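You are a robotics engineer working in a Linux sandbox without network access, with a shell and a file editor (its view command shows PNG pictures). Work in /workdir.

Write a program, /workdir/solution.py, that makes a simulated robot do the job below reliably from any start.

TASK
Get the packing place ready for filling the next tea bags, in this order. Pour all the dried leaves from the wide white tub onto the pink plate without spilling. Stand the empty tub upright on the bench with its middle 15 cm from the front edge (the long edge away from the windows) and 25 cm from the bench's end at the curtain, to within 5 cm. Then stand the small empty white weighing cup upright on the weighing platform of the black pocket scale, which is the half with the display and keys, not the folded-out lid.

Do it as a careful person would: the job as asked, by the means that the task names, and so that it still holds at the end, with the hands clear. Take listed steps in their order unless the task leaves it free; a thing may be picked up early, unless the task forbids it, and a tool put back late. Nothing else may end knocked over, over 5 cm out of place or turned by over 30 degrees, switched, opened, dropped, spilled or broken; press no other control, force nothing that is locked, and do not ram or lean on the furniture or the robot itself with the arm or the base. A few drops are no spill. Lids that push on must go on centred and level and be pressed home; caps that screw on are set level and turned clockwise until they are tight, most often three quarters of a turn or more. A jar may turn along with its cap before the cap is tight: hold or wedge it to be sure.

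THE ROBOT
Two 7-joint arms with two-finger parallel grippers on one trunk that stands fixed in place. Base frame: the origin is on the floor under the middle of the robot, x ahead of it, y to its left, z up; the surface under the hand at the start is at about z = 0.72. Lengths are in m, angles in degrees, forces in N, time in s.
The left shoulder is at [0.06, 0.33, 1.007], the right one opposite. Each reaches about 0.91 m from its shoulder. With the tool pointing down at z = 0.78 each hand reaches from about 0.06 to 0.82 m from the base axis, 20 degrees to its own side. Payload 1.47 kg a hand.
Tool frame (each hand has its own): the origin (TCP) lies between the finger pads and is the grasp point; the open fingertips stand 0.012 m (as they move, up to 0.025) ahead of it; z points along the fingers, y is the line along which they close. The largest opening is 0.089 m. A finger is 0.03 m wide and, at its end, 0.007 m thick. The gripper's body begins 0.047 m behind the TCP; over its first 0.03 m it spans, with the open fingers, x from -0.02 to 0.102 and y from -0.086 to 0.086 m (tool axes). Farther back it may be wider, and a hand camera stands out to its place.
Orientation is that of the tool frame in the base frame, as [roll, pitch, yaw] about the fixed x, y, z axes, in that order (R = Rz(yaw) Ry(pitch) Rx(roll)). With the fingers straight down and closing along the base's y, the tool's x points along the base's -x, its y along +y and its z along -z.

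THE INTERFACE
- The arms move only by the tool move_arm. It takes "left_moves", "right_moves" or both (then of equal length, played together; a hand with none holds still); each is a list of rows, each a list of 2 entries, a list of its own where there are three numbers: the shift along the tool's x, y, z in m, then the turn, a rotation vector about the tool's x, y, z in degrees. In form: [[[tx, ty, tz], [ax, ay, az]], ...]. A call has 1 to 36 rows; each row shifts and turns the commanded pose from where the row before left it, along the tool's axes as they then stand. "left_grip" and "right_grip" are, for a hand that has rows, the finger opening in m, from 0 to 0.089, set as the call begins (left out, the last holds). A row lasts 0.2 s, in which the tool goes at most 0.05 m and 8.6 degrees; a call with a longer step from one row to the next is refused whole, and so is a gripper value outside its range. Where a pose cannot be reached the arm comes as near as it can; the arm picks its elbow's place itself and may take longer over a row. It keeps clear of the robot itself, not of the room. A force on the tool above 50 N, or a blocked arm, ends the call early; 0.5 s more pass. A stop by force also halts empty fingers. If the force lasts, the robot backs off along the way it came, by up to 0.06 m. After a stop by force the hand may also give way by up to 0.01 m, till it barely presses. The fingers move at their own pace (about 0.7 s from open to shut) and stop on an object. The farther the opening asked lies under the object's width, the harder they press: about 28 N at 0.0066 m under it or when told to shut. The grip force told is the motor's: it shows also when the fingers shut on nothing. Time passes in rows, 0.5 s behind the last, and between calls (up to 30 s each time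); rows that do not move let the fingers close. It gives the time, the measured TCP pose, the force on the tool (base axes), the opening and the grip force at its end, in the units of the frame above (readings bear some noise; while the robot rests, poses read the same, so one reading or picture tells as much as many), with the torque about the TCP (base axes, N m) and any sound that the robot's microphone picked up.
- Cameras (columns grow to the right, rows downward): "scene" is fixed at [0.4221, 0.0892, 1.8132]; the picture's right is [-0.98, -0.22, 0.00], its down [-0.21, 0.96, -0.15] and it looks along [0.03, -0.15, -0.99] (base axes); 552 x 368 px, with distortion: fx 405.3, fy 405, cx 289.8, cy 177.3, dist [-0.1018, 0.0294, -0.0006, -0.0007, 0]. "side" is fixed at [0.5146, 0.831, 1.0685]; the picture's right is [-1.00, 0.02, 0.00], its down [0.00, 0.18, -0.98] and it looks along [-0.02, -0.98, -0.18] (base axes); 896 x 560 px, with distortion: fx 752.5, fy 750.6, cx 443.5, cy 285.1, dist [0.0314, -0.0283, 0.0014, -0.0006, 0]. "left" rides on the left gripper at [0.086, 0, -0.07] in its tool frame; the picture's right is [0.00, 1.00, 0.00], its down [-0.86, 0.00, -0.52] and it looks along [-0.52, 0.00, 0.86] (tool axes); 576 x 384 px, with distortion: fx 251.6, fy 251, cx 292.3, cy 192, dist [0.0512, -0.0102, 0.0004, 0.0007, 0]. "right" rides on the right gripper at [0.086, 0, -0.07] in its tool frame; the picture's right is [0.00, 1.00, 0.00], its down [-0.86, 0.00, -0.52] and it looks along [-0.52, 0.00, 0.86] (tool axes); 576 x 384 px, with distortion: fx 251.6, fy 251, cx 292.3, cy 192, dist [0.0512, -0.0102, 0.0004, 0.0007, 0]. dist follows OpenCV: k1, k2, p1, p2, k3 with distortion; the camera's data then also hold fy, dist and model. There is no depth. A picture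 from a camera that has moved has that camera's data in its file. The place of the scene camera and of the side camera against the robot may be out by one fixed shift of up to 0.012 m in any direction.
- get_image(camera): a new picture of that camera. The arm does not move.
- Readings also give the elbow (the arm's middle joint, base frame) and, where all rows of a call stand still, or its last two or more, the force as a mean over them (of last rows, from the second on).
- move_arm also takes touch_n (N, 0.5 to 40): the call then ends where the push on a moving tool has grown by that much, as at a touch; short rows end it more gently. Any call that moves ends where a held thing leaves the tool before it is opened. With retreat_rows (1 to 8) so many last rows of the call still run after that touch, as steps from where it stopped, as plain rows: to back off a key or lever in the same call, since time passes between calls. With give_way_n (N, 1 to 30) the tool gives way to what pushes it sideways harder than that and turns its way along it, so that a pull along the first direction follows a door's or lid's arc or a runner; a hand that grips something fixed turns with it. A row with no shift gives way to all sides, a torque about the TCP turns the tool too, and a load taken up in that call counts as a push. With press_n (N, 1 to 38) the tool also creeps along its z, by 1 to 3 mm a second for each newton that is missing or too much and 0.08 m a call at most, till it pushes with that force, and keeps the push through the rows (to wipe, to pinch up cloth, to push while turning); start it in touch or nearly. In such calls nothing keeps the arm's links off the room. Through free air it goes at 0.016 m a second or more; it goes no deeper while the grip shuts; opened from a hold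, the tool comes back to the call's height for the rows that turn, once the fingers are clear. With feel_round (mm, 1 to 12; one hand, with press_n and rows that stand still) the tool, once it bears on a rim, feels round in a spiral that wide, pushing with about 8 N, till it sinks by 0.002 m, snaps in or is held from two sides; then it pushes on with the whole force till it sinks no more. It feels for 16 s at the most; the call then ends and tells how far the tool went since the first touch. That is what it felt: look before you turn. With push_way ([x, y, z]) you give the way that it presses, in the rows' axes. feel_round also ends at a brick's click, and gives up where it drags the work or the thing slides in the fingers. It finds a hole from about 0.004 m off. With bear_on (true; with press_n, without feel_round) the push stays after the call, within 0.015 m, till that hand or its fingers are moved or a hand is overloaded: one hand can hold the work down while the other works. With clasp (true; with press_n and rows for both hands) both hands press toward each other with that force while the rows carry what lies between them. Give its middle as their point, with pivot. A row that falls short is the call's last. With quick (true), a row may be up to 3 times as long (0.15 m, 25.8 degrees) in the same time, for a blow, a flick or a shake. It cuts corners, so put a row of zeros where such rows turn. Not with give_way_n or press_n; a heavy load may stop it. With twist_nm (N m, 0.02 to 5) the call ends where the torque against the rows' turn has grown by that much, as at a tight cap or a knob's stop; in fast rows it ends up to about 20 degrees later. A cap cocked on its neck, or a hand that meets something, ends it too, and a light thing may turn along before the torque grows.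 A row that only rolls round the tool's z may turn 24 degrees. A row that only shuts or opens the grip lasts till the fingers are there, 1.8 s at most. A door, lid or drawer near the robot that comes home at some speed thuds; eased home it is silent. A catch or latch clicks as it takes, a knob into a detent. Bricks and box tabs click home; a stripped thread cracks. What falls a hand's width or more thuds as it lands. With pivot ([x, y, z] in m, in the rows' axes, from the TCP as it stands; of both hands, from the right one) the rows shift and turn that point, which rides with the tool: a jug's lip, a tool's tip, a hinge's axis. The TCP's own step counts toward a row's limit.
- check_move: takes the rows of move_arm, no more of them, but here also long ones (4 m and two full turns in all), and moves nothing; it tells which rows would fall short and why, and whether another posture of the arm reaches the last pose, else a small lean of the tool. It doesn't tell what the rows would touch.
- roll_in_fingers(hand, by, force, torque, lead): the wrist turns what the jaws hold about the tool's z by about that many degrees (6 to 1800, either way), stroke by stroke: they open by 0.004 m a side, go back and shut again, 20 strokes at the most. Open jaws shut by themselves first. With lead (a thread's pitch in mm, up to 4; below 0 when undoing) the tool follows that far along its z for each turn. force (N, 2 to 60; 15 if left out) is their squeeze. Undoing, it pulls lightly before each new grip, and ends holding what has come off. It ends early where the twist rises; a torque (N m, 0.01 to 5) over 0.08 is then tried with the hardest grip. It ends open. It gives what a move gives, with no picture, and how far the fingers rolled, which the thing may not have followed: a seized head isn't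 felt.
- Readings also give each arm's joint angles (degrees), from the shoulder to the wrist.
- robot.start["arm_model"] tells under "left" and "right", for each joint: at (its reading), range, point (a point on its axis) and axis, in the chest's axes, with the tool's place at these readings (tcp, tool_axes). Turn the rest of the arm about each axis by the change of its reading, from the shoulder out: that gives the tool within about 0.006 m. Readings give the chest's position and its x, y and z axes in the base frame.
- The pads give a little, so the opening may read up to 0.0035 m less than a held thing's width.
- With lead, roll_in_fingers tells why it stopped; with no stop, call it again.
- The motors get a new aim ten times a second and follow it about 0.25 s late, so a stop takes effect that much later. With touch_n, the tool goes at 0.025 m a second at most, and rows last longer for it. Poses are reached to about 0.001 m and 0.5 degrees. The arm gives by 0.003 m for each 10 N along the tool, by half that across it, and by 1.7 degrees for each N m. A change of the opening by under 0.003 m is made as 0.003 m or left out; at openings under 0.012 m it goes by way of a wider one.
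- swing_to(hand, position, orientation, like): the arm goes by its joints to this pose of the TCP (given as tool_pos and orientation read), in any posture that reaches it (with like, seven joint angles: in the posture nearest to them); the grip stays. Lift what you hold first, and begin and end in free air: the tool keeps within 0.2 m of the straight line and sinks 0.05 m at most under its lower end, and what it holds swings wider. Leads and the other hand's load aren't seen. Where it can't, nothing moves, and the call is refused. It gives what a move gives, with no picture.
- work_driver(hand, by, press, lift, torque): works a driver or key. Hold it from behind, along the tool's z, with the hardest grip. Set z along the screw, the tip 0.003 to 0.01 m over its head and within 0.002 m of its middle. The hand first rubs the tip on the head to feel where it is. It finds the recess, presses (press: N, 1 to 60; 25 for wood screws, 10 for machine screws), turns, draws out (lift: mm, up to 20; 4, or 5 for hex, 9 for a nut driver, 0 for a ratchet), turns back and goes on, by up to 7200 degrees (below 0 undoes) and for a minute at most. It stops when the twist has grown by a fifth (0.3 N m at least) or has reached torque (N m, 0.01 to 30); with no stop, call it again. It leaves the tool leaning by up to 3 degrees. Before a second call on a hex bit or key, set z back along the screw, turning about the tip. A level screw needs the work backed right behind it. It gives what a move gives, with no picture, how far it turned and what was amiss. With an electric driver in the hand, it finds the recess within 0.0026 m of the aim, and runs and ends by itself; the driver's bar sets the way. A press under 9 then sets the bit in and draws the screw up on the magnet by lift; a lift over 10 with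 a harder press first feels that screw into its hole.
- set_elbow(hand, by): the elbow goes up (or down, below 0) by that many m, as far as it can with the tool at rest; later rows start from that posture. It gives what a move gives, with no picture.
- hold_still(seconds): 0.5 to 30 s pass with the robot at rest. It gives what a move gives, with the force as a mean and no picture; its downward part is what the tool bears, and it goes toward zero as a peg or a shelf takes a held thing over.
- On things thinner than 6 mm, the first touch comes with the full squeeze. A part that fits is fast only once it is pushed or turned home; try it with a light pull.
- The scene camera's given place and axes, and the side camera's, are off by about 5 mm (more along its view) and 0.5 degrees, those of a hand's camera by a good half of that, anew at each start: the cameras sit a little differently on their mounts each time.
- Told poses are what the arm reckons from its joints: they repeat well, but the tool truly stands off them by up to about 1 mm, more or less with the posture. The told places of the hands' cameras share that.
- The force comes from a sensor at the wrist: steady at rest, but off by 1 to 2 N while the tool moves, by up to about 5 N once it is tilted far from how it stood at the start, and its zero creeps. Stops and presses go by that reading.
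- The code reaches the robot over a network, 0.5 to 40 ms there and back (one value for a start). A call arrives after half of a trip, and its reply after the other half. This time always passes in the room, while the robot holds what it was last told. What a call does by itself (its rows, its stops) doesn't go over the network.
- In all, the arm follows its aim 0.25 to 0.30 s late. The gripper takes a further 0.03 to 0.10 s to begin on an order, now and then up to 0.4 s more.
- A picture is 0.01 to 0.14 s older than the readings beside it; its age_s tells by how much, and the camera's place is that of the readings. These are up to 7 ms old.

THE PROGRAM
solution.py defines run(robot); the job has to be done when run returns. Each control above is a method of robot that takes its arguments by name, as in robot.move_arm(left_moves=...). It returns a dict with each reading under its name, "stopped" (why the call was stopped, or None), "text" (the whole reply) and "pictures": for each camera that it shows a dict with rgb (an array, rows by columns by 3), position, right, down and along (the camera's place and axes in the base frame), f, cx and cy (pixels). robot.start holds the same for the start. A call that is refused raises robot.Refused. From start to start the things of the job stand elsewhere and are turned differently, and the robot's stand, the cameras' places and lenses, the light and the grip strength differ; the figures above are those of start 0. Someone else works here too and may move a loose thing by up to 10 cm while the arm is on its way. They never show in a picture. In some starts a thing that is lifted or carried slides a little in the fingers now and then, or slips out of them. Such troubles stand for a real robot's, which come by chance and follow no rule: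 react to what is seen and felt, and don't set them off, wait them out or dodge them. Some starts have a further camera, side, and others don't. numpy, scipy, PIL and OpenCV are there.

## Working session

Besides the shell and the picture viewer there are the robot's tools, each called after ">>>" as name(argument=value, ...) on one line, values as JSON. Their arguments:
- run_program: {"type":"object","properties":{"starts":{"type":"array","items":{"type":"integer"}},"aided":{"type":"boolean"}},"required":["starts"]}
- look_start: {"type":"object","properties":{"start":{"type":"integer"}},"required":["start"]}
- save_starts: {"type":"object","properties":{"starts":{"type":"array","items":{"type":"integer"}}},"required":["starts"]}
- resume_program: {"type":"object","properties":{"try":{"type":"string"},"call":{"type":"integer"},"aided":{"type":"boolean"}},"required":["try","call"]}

Start 0 reads:
time: 0.0
left_tool_pos: [0.3692, 0.1306, 1.0983]
left_orientation: [-180.0, 0.0, -180.0]
left_wrist_force: [0.0, 0.0, 0.0]
left_wrist_torque: [0.0, 0.0, 0.0]
left_gripper_width: 0.0887
left_grasp_force: 0.2
left_joint angles: [60.9, -23.1, -22.0, 116.1, -8.5, 85.5, -138.8]
left_elbow: [0.0432, 0.4011, 1.296]
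right_tool_pos: [0.4212, -0.1908, 1.0868]
right_orientation: [179.6, -0.1, -180.0]
right_wrist_force: [0.0, 0.0, 0.0]
right_wrist_torque: [0.0, 0.0, 0.0]
right_gripper_width: 0.0887
right_grasp_force: 0.0
right_joint angles: [81.8, -29.0, -46.6, 114.5, -20.3, 86.5, -139.6]
right_elbow: [0.0819, -0.445, 1.281]
chest position: [0.0001, 0.0, 1.0067]
chest axes: [[1.0, -0.0002, 0.0], [0.0002, 1.0, 0.0], [0.0, 0.0, 1.0]]
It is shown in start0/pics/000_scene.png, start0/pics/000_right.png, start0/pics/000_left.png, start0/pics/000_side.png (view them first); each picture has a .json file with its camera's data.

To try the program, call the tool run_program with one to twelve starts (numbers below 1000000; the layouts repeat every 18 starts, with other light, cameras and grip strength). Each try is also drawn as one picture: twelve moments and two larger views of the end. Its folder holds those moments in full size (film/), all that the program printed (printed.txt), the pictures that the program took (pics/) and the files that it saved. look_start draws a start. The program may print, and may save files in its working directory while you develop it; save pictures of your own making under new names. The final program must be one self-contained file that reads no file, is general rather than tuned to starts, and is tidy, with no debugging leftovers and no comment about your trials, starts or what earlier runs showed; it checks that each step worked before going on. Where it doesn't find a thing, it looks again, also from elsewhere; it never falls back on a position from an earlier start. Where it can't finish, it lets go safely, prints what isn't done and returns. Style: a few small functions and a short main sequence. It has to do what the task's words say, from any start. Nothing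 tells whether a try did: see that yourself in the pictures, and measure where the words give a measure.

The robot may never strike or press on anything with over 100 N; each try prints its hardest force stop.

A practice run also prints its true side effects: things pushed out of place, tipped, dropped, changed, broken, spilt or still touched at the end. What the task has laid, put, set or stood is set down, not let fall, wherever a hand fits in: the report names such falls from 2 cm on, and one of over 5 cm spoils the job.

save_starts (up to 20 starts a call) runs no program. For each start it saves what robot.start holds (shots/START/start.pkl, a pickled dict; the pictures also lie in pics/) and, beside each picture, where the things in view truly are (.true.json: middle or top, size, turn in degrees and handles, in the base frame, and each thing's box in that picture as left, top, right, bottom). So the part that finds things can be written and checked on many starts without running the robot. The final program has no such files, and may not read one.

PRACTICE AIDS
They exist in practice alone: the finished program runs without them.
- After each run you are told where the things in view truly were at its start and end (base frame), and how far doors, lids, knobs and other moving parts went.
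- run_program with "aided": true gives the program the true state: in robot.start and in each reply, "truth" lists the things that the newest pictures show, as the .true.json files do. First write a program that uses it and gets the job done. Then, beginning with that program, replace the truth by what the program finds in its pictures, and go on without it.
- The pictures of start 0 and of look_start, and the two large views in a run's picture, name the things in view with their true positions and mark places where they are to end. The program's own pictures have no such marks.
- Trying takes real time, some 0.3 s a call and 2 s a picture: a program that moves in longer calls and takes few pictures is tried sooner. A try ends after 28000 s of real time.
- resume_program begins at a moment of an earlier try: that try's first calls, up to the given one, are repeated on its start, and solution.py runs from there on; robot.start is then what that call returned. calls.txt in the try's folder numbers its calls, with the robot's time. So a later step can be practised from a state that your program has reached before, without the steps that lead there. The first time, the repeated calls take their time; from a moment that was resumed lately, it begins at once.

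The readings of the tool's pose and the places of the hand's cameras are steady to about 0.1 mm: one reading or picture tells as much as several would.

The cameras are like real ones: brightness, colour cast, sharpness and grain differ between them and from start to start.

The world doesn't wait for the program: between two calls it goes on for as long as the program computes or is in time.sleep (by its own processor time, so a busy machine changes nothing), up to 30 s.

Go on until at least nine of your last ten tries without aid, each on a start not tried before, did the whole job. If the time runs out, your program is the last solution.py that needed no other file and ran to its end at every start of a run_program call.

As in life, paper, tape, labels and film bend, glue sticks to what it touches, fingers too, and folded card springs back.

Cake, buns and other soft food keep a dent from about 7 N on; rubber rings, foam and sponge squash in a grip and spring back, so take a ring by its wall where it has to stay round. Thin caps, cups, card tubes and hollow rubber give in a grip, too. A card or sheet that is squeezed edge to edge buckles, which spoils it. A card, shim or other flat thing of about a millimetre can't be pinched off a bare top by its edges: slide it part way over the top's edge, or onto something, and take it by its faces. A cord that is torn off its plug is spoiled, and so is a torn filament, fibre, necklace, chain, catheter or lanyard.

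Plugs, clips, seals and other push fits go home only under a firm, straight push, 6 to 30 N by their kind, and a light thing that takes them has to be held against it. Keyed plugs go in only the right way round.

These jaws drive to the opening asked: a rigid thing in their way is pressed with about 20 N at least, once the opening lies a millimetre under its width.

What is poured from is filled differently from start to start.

```bash
cd /workdir; ls -laR . | head -50; cat start0/pics/*.json; nproc; free -g; python3 -V; pip list 2>/dev/null
```

```text
.:
total 16
drwxr-xr-x  4 agent agent 4096 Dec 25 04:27 .
drwxr-xr-x 22 root  root  4096 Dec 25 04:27 ..
drwxr-xr-x  2 agent agent 4096 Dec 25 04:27 pics
drwxr-xr-x  3 agent agent 4096 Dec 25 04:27 start0

./pics:
total 8
drwxr-xr-x 2 agent agent 4096 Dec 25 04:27 .
drwxr-xr-x 4 agent agent 4096 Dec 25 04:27 ..

./start0:
total 12
drwxr-xr-x 3 agent agent 4096 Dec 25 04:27 .
drwxr-xr-x 4 agent agent 4096 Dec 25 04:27 ..
drwxr-xr-x 2 agent agent 4096 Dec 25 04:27 pics

./start0/pics:
total 1536
drwxr-xr-x 2 agent agent   4096 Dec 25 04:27 .
drwxr-xr-x 3 agent agent   4096 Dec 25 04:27 ..
-rw-r--r-- 1 agent agent    272 Jan  1  1970 000_left.json
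-rw-r--r-- 1 agent agent 329122 Jan  1  1970 000_left.png
-rw-r--r-- 1 agent agent    271 Jan  1  1970 000_right.json
-rw-r--r-- 1 agent agent 301054 Jan  1  1970 000_right.png
-rw-r--r-- 1 agent agent    278 Jan  1  1970 000_scene.json
-rw-r--r-- 1 agent agent 303614 Jan  1  1970 000_scene.png
-rw-r--r-- 1 agent agent    275 Jan  1  1970 000_side.json
-rw-r--r-- 1 agent agent 604874 Jan  1  1970 000_side.png
{"position": [0.2826, 0.1294, 1.168], "right": [0.0001, 1.0, 0.0004], "down": [0.8561, -0.0003, 0.5168], "along": [0.5168, 0.0003, -0.8561], "f": 251.6, "cx": 292.3, "cy": 192.0, "fy": 251.0, "dist": [0.0512, -0.0102, 0.0004, 0.0007, 0], "model": "radial", "age_s": 0.019}{"position": [0.3345, -0.1913, 1.1561], "right": [-0.0001, 1.0, 0.0069], "down": [0.857, -0.0035, 0.5153], "along": [0.5153, 0.006, -0.857], "f": 251.6, "cx": 292.3, "cy": 192.0, "fy": 251.0, "dist": [0.0512, -0.0102, 0.0004, 0.0007, 0], "model": "radial", "age_s": 0.05}{"position": [0.4221, 0.0892, 1.8132], "right": [-0.9761, -0.2173, 0.0], "down": [-0.2147, 0.9644, -0.1542], "along": [0.0335, -0.1505, -0.988], "f": 405.3, "cx": 289.8, "cy": 177.3, "fy": 405.0, "dist": [-0.1018, 0.0294, -0.0006, -0.0007, 0], "model": "radial", "age_s": 0.044}{"position": [0.5146, 0.831, 1.0685], "right": [-0.9999, 0.0172, 0.0], "down": [0.0031, 0.1809, -0.9835], "along": [-0.0169, -0.9833, -0.1809], "f": 752.5, "cx": 443.5, "cy": 285.1, "fy": 750.6, "dist": [0.0314, -0.0283, 0.0014, -0.0006, 0], "model": "radial", "age_s": 0.03}2
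               total        used        free      shared  buff/cache   available
Mem:               3           0           3           0           0           3
Swap:              0           0           0
Python 3.13.15
```

View /workdir/start0/pics/000_scene.png

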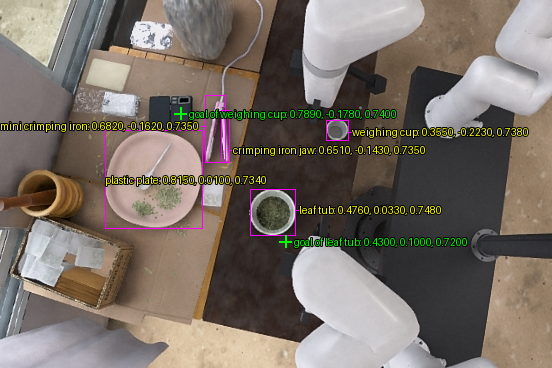

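View /workdir/start0/pics/000_side.png

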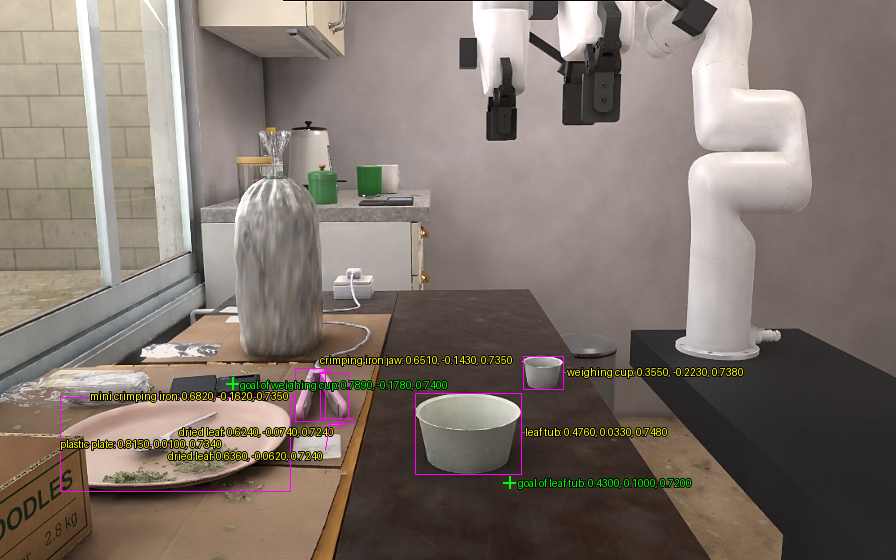

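View /workdir/start0/pics/000_left.png

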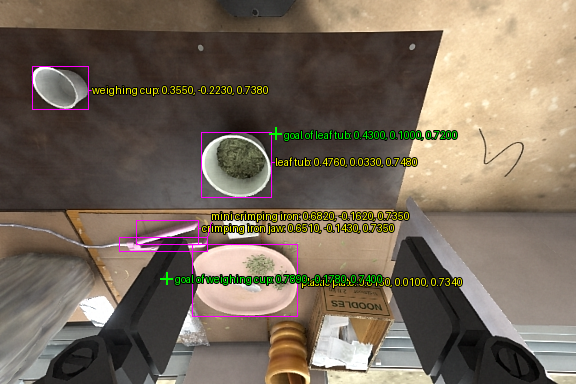

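View /workdir/start0/pics/000_right.png

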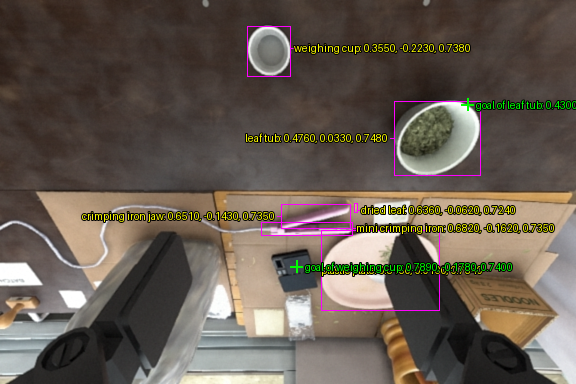

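>>> save_starts(starts=[0,1,2,3,4,5,6,7,8,9,10,11,12,13,14,15,16,17])

```text
shots/0: start.pkl, pics/000_scene.true.json, pics/000_right.true.json, pics/000_left.true.json, pics/000_side.true.json
shots/1: start.pkl, pics/000_scene.true.json, pics/000_right.true.json, pics/000_left.true.json, pics/000_side.true.json
shots/2: start.pkl, pics/000_scene.true.json, pics/000_right.true.json, pics/000_left.true.json, pics/000_side.true.json
shots/3: start.pkl, pics/000_scene.true.json, pics/000_right.true.json, pics/000_left.true.json, pics/000_side.true.json
shots/4: start.pkl, pics/000_scene.true.json, pics/000_right.true.json, pics/000_left.true.json, pics/000_side.true.json
shots/5: start.pkl, pics/000_scene.true.json, pics/000_right.true.json, pics/000_left.true.json, pics/000_side.true.json
shots/6: start.pkl, pics/000_scene.true.json, pics/000_right.true.json, pics/000_left.true.json, pics/000_side.true.json
shots/7: start.pkl, pics/000_scene.true.json, pics/000_right.true.json, pics/000_left.true.json, pics/000_side.true.json
shots/8: start.pkl, pics/000_scene.true.json, pics/000_right.true.json, pics/000_left.true.json, pics/000_side.true.json
shots/9: start.pkl, pics/000_scene.true.json, pics/000_right.true.json, pics/000_left.true.json, pics/000_side.true.json
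shots/10: start.pkl, pics/000_scene.true.json, pics/000_right.true.json, pics/000_left.true.json, pics/000_side.true.json
shots/11: start.pkl, pics/000_scene.true.json, pics/000_right.true.json, pics/000_left.true.json, pics/000_side.true.json
shots/12: start.pkl, pics/000_scene.true.json, pics/000_right.true.json, pics/000_left.true.json, pics/000_side.true.json
shots/13: start.pkl, pics/000_scene.true.json, pics/000_right.true.json, pics/000_left.true.json, pics/000_side.true.json
shots/14: start.pkl, pics/000_scene.true.json, pics/000_right.true.json, pics/000_left.true.json, pics/000_side.true.json
shots/15: start.pkl, pics/000_scene.true.json, pics/000_right.true.json, pics/000_left.true.json, pics/000_side.true.json
shots/16: start.pkl, pics/000_scene.true.json, pics/000_right.true.json, pics/000_left.true.json, pics/000_side.true.json
shots/17: start.pkl, pics/000_scene.true.json, pics/000_right.true.json, pics/000_left.true.json, pics/000_side.true.json
```

```bash
cd /workdir; ls -R shots/0 shots/1; cat shots/0/pics/000_scene.true.json; echo; cat shots/0/pics/000_right.true.json; python3 -c "
import pickle
s=pickle.load(open('shots/0/start.pkl','rb'))
for k,v in s.items():
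    if k=='pictures':
        for c,p in v.items(): print(c,{a:(b if a!='rgb' else b.shape) for a,b in p.items()})
    else: print(k,':',v)
"; python3 -c "import numpy,scipy,cv2,PIL;print(numpy.__version__,scipy.__version__,cv2.__version__,PIL.__version__)"; python3 -c "import matplotlib"
```

```text
shots/0:
pics
start.pkl

shots/0/pics:
000_left.json
000_left.png
000_left.true.json
000_right.json
000_right.png
000_right.true.json
000_scene.json
000_scene.png
000_scene.true.json
000_side.json
000_side.png
000_side.true.json

shots/1:
pics
start.pkl

shots/1/pics:
000_left.json
000_left.png
000_left.true.json
000_right.json
000_right.png
000_right.true.json
000_scene.json
000_scene.png
000_scene.true.json
000_side.json
000_side.png
000_side.true.json
{"time_s": 0.0, "things": [{"name": "leaf tub", "centre": [0.476, 0.033, 0.748], "size": [0.118, 0.118, 0.056], "yaw": 121.0, "tilt": 0, "foot_top_z": [0.72, 0.776], "box": [250, 189, 295, 235]}, {"name": "plastic plate", "centre": [0.815, 0.01, 0.734], "size": [0.262, 0.262, 0.02], "yaw": -90.0, "tilt": 0, "foot_top_z": [0.723, 0.744], "box": [105, 130, 202, 228]}, {"name": "packing bench", "top": [0.635, -0.31, 0.72], "size": [1.3, 0.7], "yaw": -90.0}, {"name": "weighing cup", "centre": [0.355, -0.223, 0.738], "size": [0.058, 0.058, 0.036], "yaw": -98.0, "tilt": 0, "foot_top_z": [0.72, 0.756], "box": [326, 120, 348, 140]}, {"name": "scale platform", "top": [0.789, -0.178, 0.74], "size": [0.052, 0.058], "yaw": 14.0}, {"name": "crimping iron jaw", "centre": [0.651, -0.143, 0.735], "handles": [[0.65, -0.159, 0.735]], "moves": "turns", "axis": [0.0, 0.0, 1.0], "pivot": [0.682, -0.215, 0.735], "now": 16.0, "shut_open": [16.0, 0.0], "box": [221, 110, 229, 162]}, {"name": "dried leaf", "centre": [0.624, -0.074, 0.724], "size": [0.021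, 0.006, 0.001], "yaw": 45.0, "tilt": 0, "foot_top_z": [0.723, 0.725]}, {"name": "dried leaf", "centre": [0.636, -0.062, 0.724], "size": [0.024, 0.006, 0.001], "yaw": 8.0, "tilt": 0, "foot_top_z": [0.723, 0.725]}, {"name": "mini crimping iron", "centre": [0.682, -0.162, 0.735], "size": [0.192, 0.024, 0.022], "yaw": 93.0, "tilt": 0, "foot_top_z": [0.723, 0.746], "box": [205, 95, 225, 162]}]}
{"time_s": 0.0, "things": [{"name": "leaf tub", "centre": [0.476, 0.033, 0.748], "size": [0.118, 0.118, 0.056], "yaw": 121.0, "tilt": 0, "foot_top_z": [0.72, 0.776], "box": [394, 101, 480, 175]}, {"name": "plastic plate", "centre": [0.815, 0.01, 0.734], "size": [0.262, 0.262, 0.02], "yaw": -90.0, "tilt": 0, "foot_top_z": [0.723, 0.744], "box": [321, 230, 439, 310]}, {"name": "packing bench", "top": [0.635, -0.31, 0.72], "size": [1.3, 0.7], "yaw": -90.0}, {"name": "weighing cup", "centre": [0.355, -0.223, 0.738], "size": [0.058, 0.058, 0.036], "yaw": -98.0, "tilt": 0, "foot_top_z": [0.72, 0.756], "box": [247, 26, 290, 76]}, {"name": "scale platform", "top": [0.789, -0.178, 0.74], "size": [0.052, 0.058], "yaw": 14.0}, {"name": "crimping iron jaw", "centre": [0.651, -0.143, 0.735], "handles": [[0.65, -0.159, 0.735]], "moves": "turns", "axis": [0.0, 0.0, 1.0], "pivot": [0.682, -0.215, 0.735], "now": 16.0, "shut_open": [16.0, 0.0], "box": [281, 204, 350, 228]}, {"name": "dried leaf", "centre": [0.624, -0.074, 0.724], "size": [0.021, 0.006, 0.001], "yaw": 45.0, "tilt": 0, "foot_top_z": [0.723, 0.725]}, {"name": "dried leaf", "centre": [0.636, -0.062, 0.724], "size": [0.024, 0.006, 0.001], "yaw": 8.0, "tilt": 0, "foot_top_z": [0.723, 0.725], "box": [354, 203, 357, 212]}, {"name": "mini crimping iron", "centre": [0.682, -0.162, 0.735], "size": [0.192, 0.024, 0.022], "yaw": 93.0, "tilt": 0, "foot_top_z":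 [0.723, 0.746], "box": [261, 222, 352, 235]}]}stopped : None
text : time: 0.0
left_tool_pos: [0.3692, 0.1306, 1.0983]
left_orientation: [-180.0, 0.0, -180.0]
left_wrist_force: [0.0, 0.0, 0.0]
left_wrist_torque: [0.0, 0.0, 0.0]
left_gripper_width: 0.0887
left_grasp_force: 0.2
left_joint angles: [60.9, -23.1, -22.0, 116.1, -8.5, 85.5, -138.8]
left_elbow: [0.0432, 0.4011, 1.296]
right_tool_pos: [0.4212, -0.1908, 1.0868]
right_orientation: [179.6, -0.1, -180.0]
right_wrist_force: [0.0, 0.0, 0.0]
right_wrist_torque: [0.0, 0.0, 0.0]
right_gripper_width: 0.0887
right_grasp_force: 0.0
right_joint angles: [81.8, -29.0, -46.6, 114.5, -20.3, 86.5, -139.6]
right_elbow: [0.0819, -0.445, 1.281]
chest position: [0.0001, 0.0, 1.0067]
chest axes: [[1.0, -0.0002, 0.0], [0.0002, 1.0, 0.0], [0.0, 0.0, 1.0]]
time : 0.0
left_tool_pos : [0.3692, 0.1306, 1.0983]
left_orientation : [-180.0, 0.0, -180.0]
left_wrist_force : [0.0, 0.0, 0.0]
left_wrist_torque : [0.0, 0.0, 0.0]
left_gripper_width : 0.0887
left_grasp_force : 0.2
left_joint angles : [60.9, -23.1, -22.0, 116.1, -8.5, 85.5, -138.8]
left_elbow : [0.0432, 0.4011, 1.296]
right_tool_pos : [0.4212, -0.1908, 1.0868]
right_orientation : [179.6, -0.1, -180.0]
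right_wrist_force : [0.0, 0.0, 0.0]
right_wrist_torque : [0.0, 0.0, 0.0]
right_gripper_width : 0.0887
right_grasp_force : 0.0
right_joint angles : [81.8, -29.0, -46.6, 114.5, -20.3, 86.5, -139.6]
right_elbow : [0.0819, -0.445, 1.281]
chest position : [0.0001, 0.0, 1.0067]
chest axes : [[1.0, -0.0002, 0.0], [0.0002, 1.0, 0.0], [0.0, 0.0, 1.0]]
scene {'position': array([0.4221, 0.0892, 1.8132]), 'right': array([-0.9761, -0.2173,  0.    ]), 'down': array([-0.2147,  0.9644, -0.1542]), 'along': array([ 0.0335, -0.1505, -0.988 ]), 'f': 405.3, 'cx': 289.8, 'cy': 177.3, 'fy': 405.0, 'dist': array([-0.1018,  0.0294, -0.0006, -0.0007,  0.    ]), 'model': 'radial', 'age_s': 0.044, 'rgb': (368, 552, 3)}
right {'position': array([ 0.3345, -0.1913,  1.1561]), 'right': array([-1.0e-04,  1.0e+00,  6.9e-03]), 'down': array([ 0.857 , -0.0035,  0.5153]), 'along': array([ 0.5153,  0.006 , -0.857 ]), 'f': 251.6, 'cx': 292.3, 'cy': 192.0, 'fy': 251.0, 'dist': array([ 0.0512, -0.0102,  0.0004,  0.0007,  0.    ]), 'model': 'radial', 'age_s': 0.05, 'rgb': (384, 576, 3)}
left {'position': array([0.2826, 0.1294, 1.168 ]), 'right': array([1.e-04, 1.e+00, 4.e-04]), 'down': array([ 8.561e-01, -3.000e-04,  5.168e-01]), 'along': array([ 5.168e-01,  3.000e-04, -8.561e-01]), 'f': 251.6, 'cx': 292.3, 'cy': 192.0, 'fy': 251.0, 'dist': array([ 0.0512, -0.0102,  0.0004,  0.0007,  0.    ]), 'model': 'radial', 'age_s': 0.019, 'rgb': (384, 576, 3)}
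side {'position': array([0.5146, 0.831 , 1.0685]), 'right': array([-0.9999,  0.0172,  0.    ]), 'down': array([ 0.0031,  0.1809, -0.9835]), 'along': array([-0.0169, -0.9833, -0.1809]), 'f': 752.5, 'cx': 443.5, 'cy': 285.1, 'fy': 750.6, 'dist': array([ 0.0314, -0.0283,  0.0014, -0.0006,  0.    ]), 'model': 'radial', 'age_s': 0.03, 'rgb': (560, 896, 3)}
arm_model : {'left': {'at': [60.91, -23.09, -22.01, 116.13, -8.48, 85.49, -138.83], 'range': [[-175.0, 175.0], [-116.0, 118.0], [-175.0, 175.0], [-3.0, 181.0], [-175.0, 175.0], [-95.0, 178.0], [-175.0, 175.0]], 'point': [[0.06, 0.33, 0.0], [0.06, 0.33, 0.0], [0.0041, 0.4304, 0.2695], [0.0431, 0.4009, 0.2886], [0.3121, 0.1806, 0.3381], [0.3121, 0.1806, 0.3381], [0.3693, 0.1306, 0.2411]], 'axis': [[0.0, 0.0, -1.0], [0.8739, 0.4861, 0.0], [0.1907, -0.3427, -0.9199], [0.6427, 0.7519, -0.1469], [-0.7502, 0.6565, 0.0787], [0.6586, 0.7525, 0.0001], [0.0, -0.0001, 1.0]], 'slides': [False, False, False, False, False, False, False], 'tcp': [0.3693, 0.1306, 0.0913], 'tool_axes': [[-1.0, 0.0003, 0.0], [0.0003, 1.0, 0.0001], [0.0, 0.0001, -1.0]]}, 'right': {'at': [81.83, -29.02, -46.57, 114.45, -20.32, 86.5, -139.65], 'range': [[-175.0, 175.0], [-116.0, 118.0], [-175.0, 175.0], [-3.0, 181.0], [-175.0, 175.0], [-95.0, 178.0], [-175.0, 175.0]], 'point': [[0.06, -0.33, 0.0], [0.06, -0.33, 0.0], [0.0398, -0.4707, 0.2562], [0.082, -0.4449, 0.2737], [0.3635, -0.2416, 0.3261], [0.3635, -0.2416, 0.3261], [0.4212, -0.1917, 0.2294]], 'axis': [[0.0, 0.0, 1.0], [-0.9899, 0.1421, 0.0], [-0.069, -0.4803, 0.8744], [-0.5903, 0.7262, 0.3523], [0.7607, 0.6465, -0.0583], [-0.6473, 0.7622, 0.0061], [-0.0018, 0.0064, -1.0]], 'slides': [False, False, False, False, False, False, False], 'tcp': [0.421, -0.1908, 0.0796], 'tool_axes': [[-1.0, 0.0002, 0.0018], [0.0002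, 1.0, 0.0064], [-0.0018, 0.0064, -1.0]]}}
2.3.5 1.16.1 4.12.0 12.3.0Traceback (most recent call last):
  File "<string>", line 1, in <module>
    import matplotlib
ModuleNotFoundError: No module named 'matplotlib'
```

```bash
cd /workdir; cat > summ.py <<'E'
import json,glob,pickle,sys
import numpy as np
for s in map(int,sys.argv[1:]):
    th={}
    for f in glob.glob(f'shots/{s}/pics/*.true.json'):
        for t in json.load(open(f))['things']:
            th[t['name']]=t
    st=pickle.load(open(f'shots/{s}/start.pkl','rb'))
    print('---',s,list(st['pictures']),st['left_tool_pos'],st['right_tool_pos'],st['pictures']['scene']['position'])
    for n in ['leaf tub','weighing cup','plastic plate','scale platform','packing bench','mini crimping iron']:
        t=th.get(n)
        if t: print('  ',n,t.get('centre',t.get('top')),t['size'],t['yaw'],t.get('foot_top_z'))
    print('   other:',[n for n in th if n not in ['leaf tub','weighing cup','plastic plate','scale platform','packing bench','mini crimping iron','dried leaf','crimping iron jaw']])
E
python3 summ.py $(seq 0 17)
cat > mont.py <<'E'
import sys,cv2,numpy as np
def mont(files,cols,out,scale=1.0,labels=None):
    ims=[cv2.imread(f) if isinstance(f,str) else f for f in files]
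    ims=[cv2.resize(i,None,fx=scale,fy=scale,interpolation=cv2.INTER_CUBIC if scale>1 else cv2.INTER_AREA) for i in ims]
    h=max(i.shape[0] for i in ims);w=max(i.shape[1] for i in ims)
    rows=(len(ims)+cols-1)//cols
    M=np.zeros((rows*h,cols*w,3),np.uint8)
    for k,i in enumerate(ims):
        i=i.copy()
        if labels: cv2.putText(i,str(labels[k]),(5,18),0,0.6,(0,255,255),2)
        M[k//cols*h:k//cols*h+i.shape[0],k%cols*w:k%cols*w+i.shape[1]]=i
    cv2.imwrite(out,M)
if __name__=='__main__':
    mont(sys.argv[4:],int(sys.argv[2]),sys.argv[1],float(sys.argv[3]),[f.split('/')[-1][:-4] for f in sys.argv[4:]])
E
mkdir -p v; python3 -c "
from mont import mont
mont([f'shots/{s}/pics/000_scene.png' for s in range(9)],3,'v/a.png',1,list(range(9)))
mont([f'shots/{s}/pics/000_scene.png' for s in range(9,18)],3,'v/b.png',1,list(range(9,18)))
"
```

```text
--- 0 ['scene', 'right', 'left', 'side'] [0.3692, 0.1306, 1.0983] [0.4212, -0.1908, 1.0868] [0.4221 0.0892 1.8132]
   leaf tub [0.476, 0.033, 0.748] [0.118, 0.118, 0.056] 121.0 [0.72, 0.776]
   weighing cup [0.355, -0.223, 0.738] [0.058, 0.058, 0.036] -98.0 [0.72, 0.756]
   plastic plate [0.815, 0.01, 0.734] [0.262, 0.262, 0.02] -90.0 [0.723, 0.744]
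   scale platform [0.789, -0.178, 0.74] [0.052, 0.058] 14.0 None
   packing bench [0.635, -0.31, 0.72] [1.3, 0.7] -90.0 None
   mini crimping iron [0.682, -0.162, 0.735] [0.192, 0.024, 0.022] 93.0 [0.723, 0.746]
   other: []
--- 1 ['scene', 'right', 'left', 'side'] [0.4585, 0.0628, 0.9915] [0.4049, -0.3479, 1.0939] [0.2395 0.2292 2.096 ]
   leaf tub [0.302, -0.174, 0.748] [0.118, 0.118, 0.056] -25.0 [0.72, 0.776]
   weighing cup [0.417, -0.399, 0.738] [0.058, 0.058, 0.036] -146.0 [0.72, 0.756]
   plastic plate [0.765, 0.01, 0.734] [0.262, 0.262, 0.02] -90.0 [0.723, 0.744]
   scale platform [0.751, -0.189, 0.74] [0.052, 0.058] -31.0 None
   packing bench [0.585, -0.31, 0.72] [1.3, 0.7] -90.0 None
   mini crimping iron [0.632, -0.162, 0.735] [0.192, 0.024, 0.022] 93.0 [0.723, 0.746]
   other: ['unsealed tea bag', 'crimping iron switch', 'leaf sack', 'plastic spoon']
--- 2 ['scene', 'right', 'left', 'side'] [0.372, 0.1194, 1.0775] [0.3677, -0.1351, 1.0734] [0.4828 0.2356 1.8354]
   leaf tub [0.466, 0.257, 0.748] [0.118, 0.118, 0.056] 96.0 [0.72, 0.776]
   weighing cup [0.406, -0.251, 0.738] [0.058, 0.058, 0.036] 139.0 [0.72, 0.756]
   plastic plate [0.765, 0.06, 0.734] [0.262, 0.262, 0.02] -90.0 [0.723, 0.744]
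   scale platform [0.849, -0.224, 0.74] [0.052, 0.058] -99.0 None
   packing bench [0.585, -0.26, 0.72] [1.3, 0.7] -90.0 None
   mini crimping iron [0.632, -0.112, 0.735] [0.192, 0.024, 0.022] 93.0 [0.723, 0.746]
   other: ['unsealed tea bag']
--- 3 ['scene', 'right', 'left', 'side'] [0.3415, 0.1916, 1.1159] [0.4185, -0.1981, 1.0647] [0.821  0.0688 1.7712]
   leaf tub [0.339, 0.178, 0.748] [0.118, 0.118, 0.056] -26.0 [0.72, 0.776]
   weighing cup [0.317, -0.224, 0.738] [0.058, 0.058, 0.036] 68.0 [0.72, 0.756]
   plastic plate [0.765, 0.06, 0.734] [0.262, 0.262, 0.02] -90.0 [0.723, 0.744]
   scale platform [0.493, -0.12, 0.737] [0.052, 0.058] 69.0 None
   packing bench [0.585, -0.26, 0.72] [1.3, 0.7] -90.0 None
   mini crimping iron [0.632, -0.112, 0.735] [0.192, 0.024, 0.022] 93.0 [0.723, 0.746]
   other: ['pocket scale', 'scale tare key', 'scale power key', 'scale lid', 'leaf sack']
--- 4 ['scene', 'right', 'left', 'side'] [0.3533, 0.1706, 1.1056] [0.4429, -0.1345, 1.0646] [0.5191 0.1753 1.8179]
   leaf tub [0.49, 0.267, 0.748] [0.118, 0.118, 0.056] 137.0 [0.72, 0.776]
   weighing cup [0.46, -0.094, 0.738] [0.058, 0.058, 0.036] -139.0 [0.72, 0.756]
   plastic plate [0.765, 0.06, 0.734] [0.262, 0.262, 0.02] -90.0 [0.723, 0.744]
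   scale platform [0.77, -0.144, 0.74] [0.052, 0.058] -3.0 None
   packing bench [0.585, -0.26, 0.72] [1.3, 0.7] -90.0 None
   mini crimping iron [0.632, -0.112, 0.735] [0.192, 0.024, 0.022] 93.0 [0.723, 0.746]
   other: ['unsealed tea bag', 'leaf sack']
--- 5 ['scene', 'right', 'left', 'side'] [0.4295, 0.172, 1.0146] [0.4468, -0.1214, 1.0479] [0.9328 0.1409 2.13  ]
   leaf tub [0.528, 0.223, 0.748] [0.118, 0.118, 0.056] 20.0 [0.72, 0.776]
   weighing cup [0.578, -0.059, 0.738] [0.058, 0.058, 0.036] 180.0 [0.72, 0.756]
   plastic plate [0.815, 0.06, 0.734] [0.262, 0.262, 0.02] -90.0 [0.723, 0.744]
   scale platform [0.857, -0.236, 0.74] [0.052, 0.058] 106.0 None
   packing bench [0.635, -0.26, 0.72] [1.3, 0.7] -90.0 None
   mini crimping iron [0.682, -0.112, 0.735] [0.192, 0.024, 0.022] 93.0 [0.723, 0.746]
   other: ['unsealed tea bag']
--- 6 ['scene', 'right', 'left', 'side'] [0.3531, 0.1691, 1.1014] [0.3676, -0.1346, 1.0762] [0.744  0.0115 1.821 ]
   leaf tub [0.375, 0.164, 0.748] [0.118, 0.118, 0.056] 162.0 [0.72, 0.776]
   weighing cup [0.336, -0.094, 0.738] [0.058, 0.058, 0.036] -166.0 [0.72, 0.756]
   plastic plate [0.815, 0.06, 0.734] [0.262, 0.262, 0.02] -90.0 [0.723, 0.744]
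   scale platform [0.777, -0.12, 0.74] [0.052, 0.058] -96.0 None
   packing bench [0.635, -0.26, 0.72] [1.3, 0.7] -90.0 None
   other: []
--- 7 ['scene', 'right', 'left', 'side'] [0.3838, 0.0782, 1.057] [0.381, -0.2623, 1.0992] [0.7233 0.0177 1.7848]
   leaf tub [0.392, -0.039, 0.748] [0.118, 0.118, 0.056] -153.0 [0.72, 0.776]
   weighing cup [0.504, -0.288, 0.738] [0.058, 0.058, 0.036] -47.0 [0.72, 0.756]
   plastic plate [0.815, 0.01, 0.734] [0.262, 0.262, 0.02] -90.0 [0.723, 0.744]
   scale platform [0.752, -0.172, 0.74] [0.052, 0.058] 6.0 None
   packing bench [0.635, -0.31, 0.72] [1.3, 0.7] -90.0 None
   other: ['unsealed tea bag']
--- 8 ['scene', 'right', 'left', 'side'] [0.4518, 0.0999, 1.0139] [0.3822, -0.261, 1.0575] [ 0.4614 -0.1776  1.8452]
   leaf tub [0.398, -0.194, 0.748] [0.118, 0.118, 0.056] 46.0 [0.72, 0.776]
   weighing cup [0.254, -0.13, 0.738] [0.058, 0.058, 0.036] 89.0 [0.72, 0.756]
   plastic plate [0.765, 0.01, 0.734] [0.262, 0.262, 0.02] -90.0 [0.723, 0.744]
   scale platform [0.752, -0.205, 0.74] [0.052, 0.058] -82.0 None
   packing bench [0.585, -0.31, 0.72] [1.3, 0.7] -90.0 None
   mini crimping iron [0.632, -0.162, 0.735] [0.192, 0.024, 0.022] 93.0 [0.723, 0.746]
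   other: ['unsealed tea bag', 'crimping iron switch', 'plastic spoon', 'leaf sack']
--- 9 ['scene', 'right', 'left', 'side'] [0.3932, 0.2443, 1.0449] [0.4491, -0.1111, 1.0357] [ 0.6003 -0.1301  1.8743]
   leaf tub [0.323, 0.252, 0.748] [0.118, 0.118, 0.056] 59.0 [0.72, 0.776]
   weighing cup [0.329, -0.334, 0.738] [0.058, 0.058, 0.036] 141.0 [0.72, 0.756]
   plastic plate [0.765, 0.11, 0.734] [0.262, 0.262, 0.02] -90.0 [0.723, 0.744]
   scale platform [0.727, -0.07, 0.74] [0.052, 0.058] -96.0 None
   packing bench [0.585, -0.21, 0.72] [1.3, 0.7] -90.0 None
   mini crimping iron [0.632, -0.062, 0.735] [0.192, 0.024, 0.022] 93.0 [0.723, 0.746]
   other: ['crimping iron switch', 'scale power key', 'scale tare key', 'scale lid', 'unsealed tea bag', 'pocket scale', 'leaf sack']
--- 10 ['scene', 'right', 'left', 'side'] [0.3798, 0.0962, 1.0715] [0.4046, -0.2244, 1.0302] [0.7583 0.1937 1.8069]
   leaf tub [0.404, 0.044, 0.748] [0.118, 0.118, 0.056] 17.0 [0.72, 0.776]
   weighing cup [0.49, -0.243, 0.738] [0.058, 0.058, 0.036] -45.0 [0.72, 0.756]
   plastic plate [0.815, 0.06, 0.734] [0.262, 0.262, 0.02] -90.0 [0.723, 0.744]
   scale platform [0.922, -0.229, 0.74] [0.052, 0.058] 18.0 None
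   packing bench [0.635, -0.26, 0.72] [1.3, 0.7] -90.0 None
   mini crimping iron [0.682, -0.112, 0.735] [0.192, 0.024, 0.022] 93.0 [0.723, 0.746]
   other: ['unsealed tea bag', 'leaf sack']
--- 11 ['scene', 'right', 'left', 'side'] [0.4055, 0.2236, 1.0815] [0.359, -0.1561, 1.1067] [ 0.5286 -0.2991  1.7841]
   leaf tub [0.378, 0.037, 0.748] [0.118, 0.118, 0.056] -105.0 [0.72, 0.776]
   weighing cup [0.304, -0.199, 0.738] [0.058, 0.058, 0.036] -138.0 [0.72, 0.756]
   plastic plate [0.765, 0.11, 0.734] [0.262, 0.262, 0.02] -90.0 [0.723, 0.744]
   scale platform [0.727, -0.07, 0.74] [0.052, 0.058] -96.0 None
   packing bench [0.585, -0.21, 0.72] [1.3, 0.7] -90.0 None
   other: ['unsealed tea bag']
--- 12 ['scene', 'right', 'left', 'side'] [0.4006, 0.2316, 1.0676] [0.3767, -0.1067, 1.0971] [0.8476 0.1034 1.7442]
   leaf tub [0.506, 0.291, 0.748] [0.118, 0.118, 0.056] 0.0 [0.72, 0.776]
   weighing cup [0.533, 0.025, 0.738] [0.058, 0.058, 0.036] -86.0 [0.72, 0.756]
   plastic plate [0.765, 0.11, 0.734] [0.262, 0.262, 0.02] -90.0 [0.723, 0.744]
   scale platform [0.747, -0.108, 0.74] [0.052, 0.058] -72.0 None
   packing bench [0.585, -0.21, 0.72] [1.3, 0.7] -90.0 None
   mini crimping iron [0.632, -0.062, 0.735] [0.192, 0.024, 0.022] 93.0 [0.723, 0.746]
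   other: ['unsealed tea bag']
--- 13 ['scene', 'right', 'left', 'side'] [0.3405, 0.1925, 1.1216] [0.4502, -0.1069, 1.0488] [0.8706 0.4319 2.0913]
   leaf tub [0.469, 0.138, 0.748] [0.118, 0.118, 0.056] -12.0 [0.72, 0.776]
   weighing cup [0.393, -0.103, 0.738] [0.058, 0.058, 0.036] -169.0 [0.72, 0.756]
   plastic plate [0.865, 0.11, 0.734] [0.262, 0.262, 0.02] -90.0 [0.723, 0.744]
   scale platform [0.593, -0.045, 0.737] [0.052, 0.058] 119.0 None
   packing bench [0.685, -0.21, 0.72] [1.3, 0.7] -90.0 None
   mini crimping iron [0.732, -0.062, 0.735] [0.192, 0.024, 0.022] 93.0 [0.723, 0.746]
   other: ['scale lid', 'pocket scale', 'scale tare key', 'scale power key']
--- 14 ['scene', 'right', 'left', 'side'] [0.426, 0.1815, 1.0622] [0.4233, -0.1864, 1.0218] [ 0.4754 -0.3536  1.7624]
   leaf tub [0.519, 0.209, 0.748] [0.118, 0.118, 0.056] -36.0 [0.72, 0.776]
   weighing cup [0.493, -0.409, 0.738] [0.058, 0.058, 0.036] 13.0 [0.72, 0.756]
   plastic plate [0.815, 0.01, 0.734] [0.262, 0.262, 0.02] -90.0 [0.723, 0.744]
   scale platform [0.79, -0.208, 0.74] [0.052, 0.058] -100.0 None
   packing bench [0.635, -0.31, 0.72] [1.3, 0.7] -90.0 None
   mini crimping iron [0.682, -0.162, 0.735] [0.192, 0.024, 0.022] 93.0 [0.723, 0.746]
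   other: ['unsealed tea bag', 'scale power key', 'scale tare key']
--- 15 ['scene', 'right', 'left', 'side'] [0.3741, 0.1157, 1.082] [0.3923, -0.2455, 1.0524] [ 0.8236 -0.0996  1.7991]
   leaf tub [0.368, -0.057, 0.748] [0.118, 0.118, 0.056] -132.0 [0.72, 0.776]
   weighing cup [0.494, -0.432, 0.738] [0.058, 0.058, 0.036] -18.0 [0.72, 0.756]
   plastic plate [0.765, 0.01, 0.734] [0.262, 0.262, 0.02] -90.0 [0.723, 0.744]
   scale platform [0.727, -0.17, 0.74] [0.052, 0.058] -96.0 None
   packing bench [0.585, -0.31, 0.72] [1.3, 0.7] -90.0 None
   mini crimping iron [0.632, -0.162, 0.735] [0.192, 0.024, 0.022] 93.0 [0.723, 0.746]
   other: ['scale power key', 'unsealed tea bag', 'scale tare key', 'leaf sack', 'scale lid']
--- 16 ['scene', 'right', 'left', 'side'] [0.4245, 0.1845, 1.0812] [0.4373, -0.1524, 1.0552] [ 0.4269 -0.0718  1.8083]
   leaf tub [0.446, 0.123, 0.748] [0.118, 0.118, 0.056] 91.0 [0.72, 0.776]
   weighing cup [0.336, -0.14, 0.738] [0.058, 0.058, 0.036] 50.0 [0.72, 0.756]
   plastic plate [0.765, 0.11, 0.734] [0.262, 0.262, 0.02] -90.0 [0.723, 0.744]
   scale platform [0.754, -0.109, 0.74] [0.052, 0.058] 88.0 None
   packing bench [0.585, -0.21, 0.72] [1.3, 0.7] -90.0 None
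   mini crimping iron [0.632, -0.062, 0.735] [0.192, 0.024, 0.022] 93.0 [0.723, 0.746]
   other: ['crimping iron switch', 'unsealed tea bag', 'leaf sack']
--- 17 ['scene', 'right', 'left', 'side'] [0.4338, 0.1601, 1.0249] [0.4237, -0.1861, 1.0302] [0.6667 0.0036 1.8127]
   leaf tub [0.358, 0.028, 0.748] [0.118, 0.118, 0.056] -154.0 [0.72, 0.776]
   weighing cup [0.546, -0.276, 0.738] [0.058, 0.058, 0.036] 50.0 [0.72, 0.756]
   plastic plate [0.815, 0.01, 0.734] [0.262, 0.262, 0.02] -90.0 [0.723, 0.744]
   scale platform [0.782, -0.186, 0.74] [0.052, 0.058] -28.0 None
   packing bench [0.635, -0.31, 0.72] [1.3, 0.7] -90.0 None
   mini crimping iron [0.682, -0.162, 0.735] [0.192, 0.024, 0.022] 93.0 [0.723, 0.746]
   other: ['crimping iron switch', 'unsealed tea bag']
```

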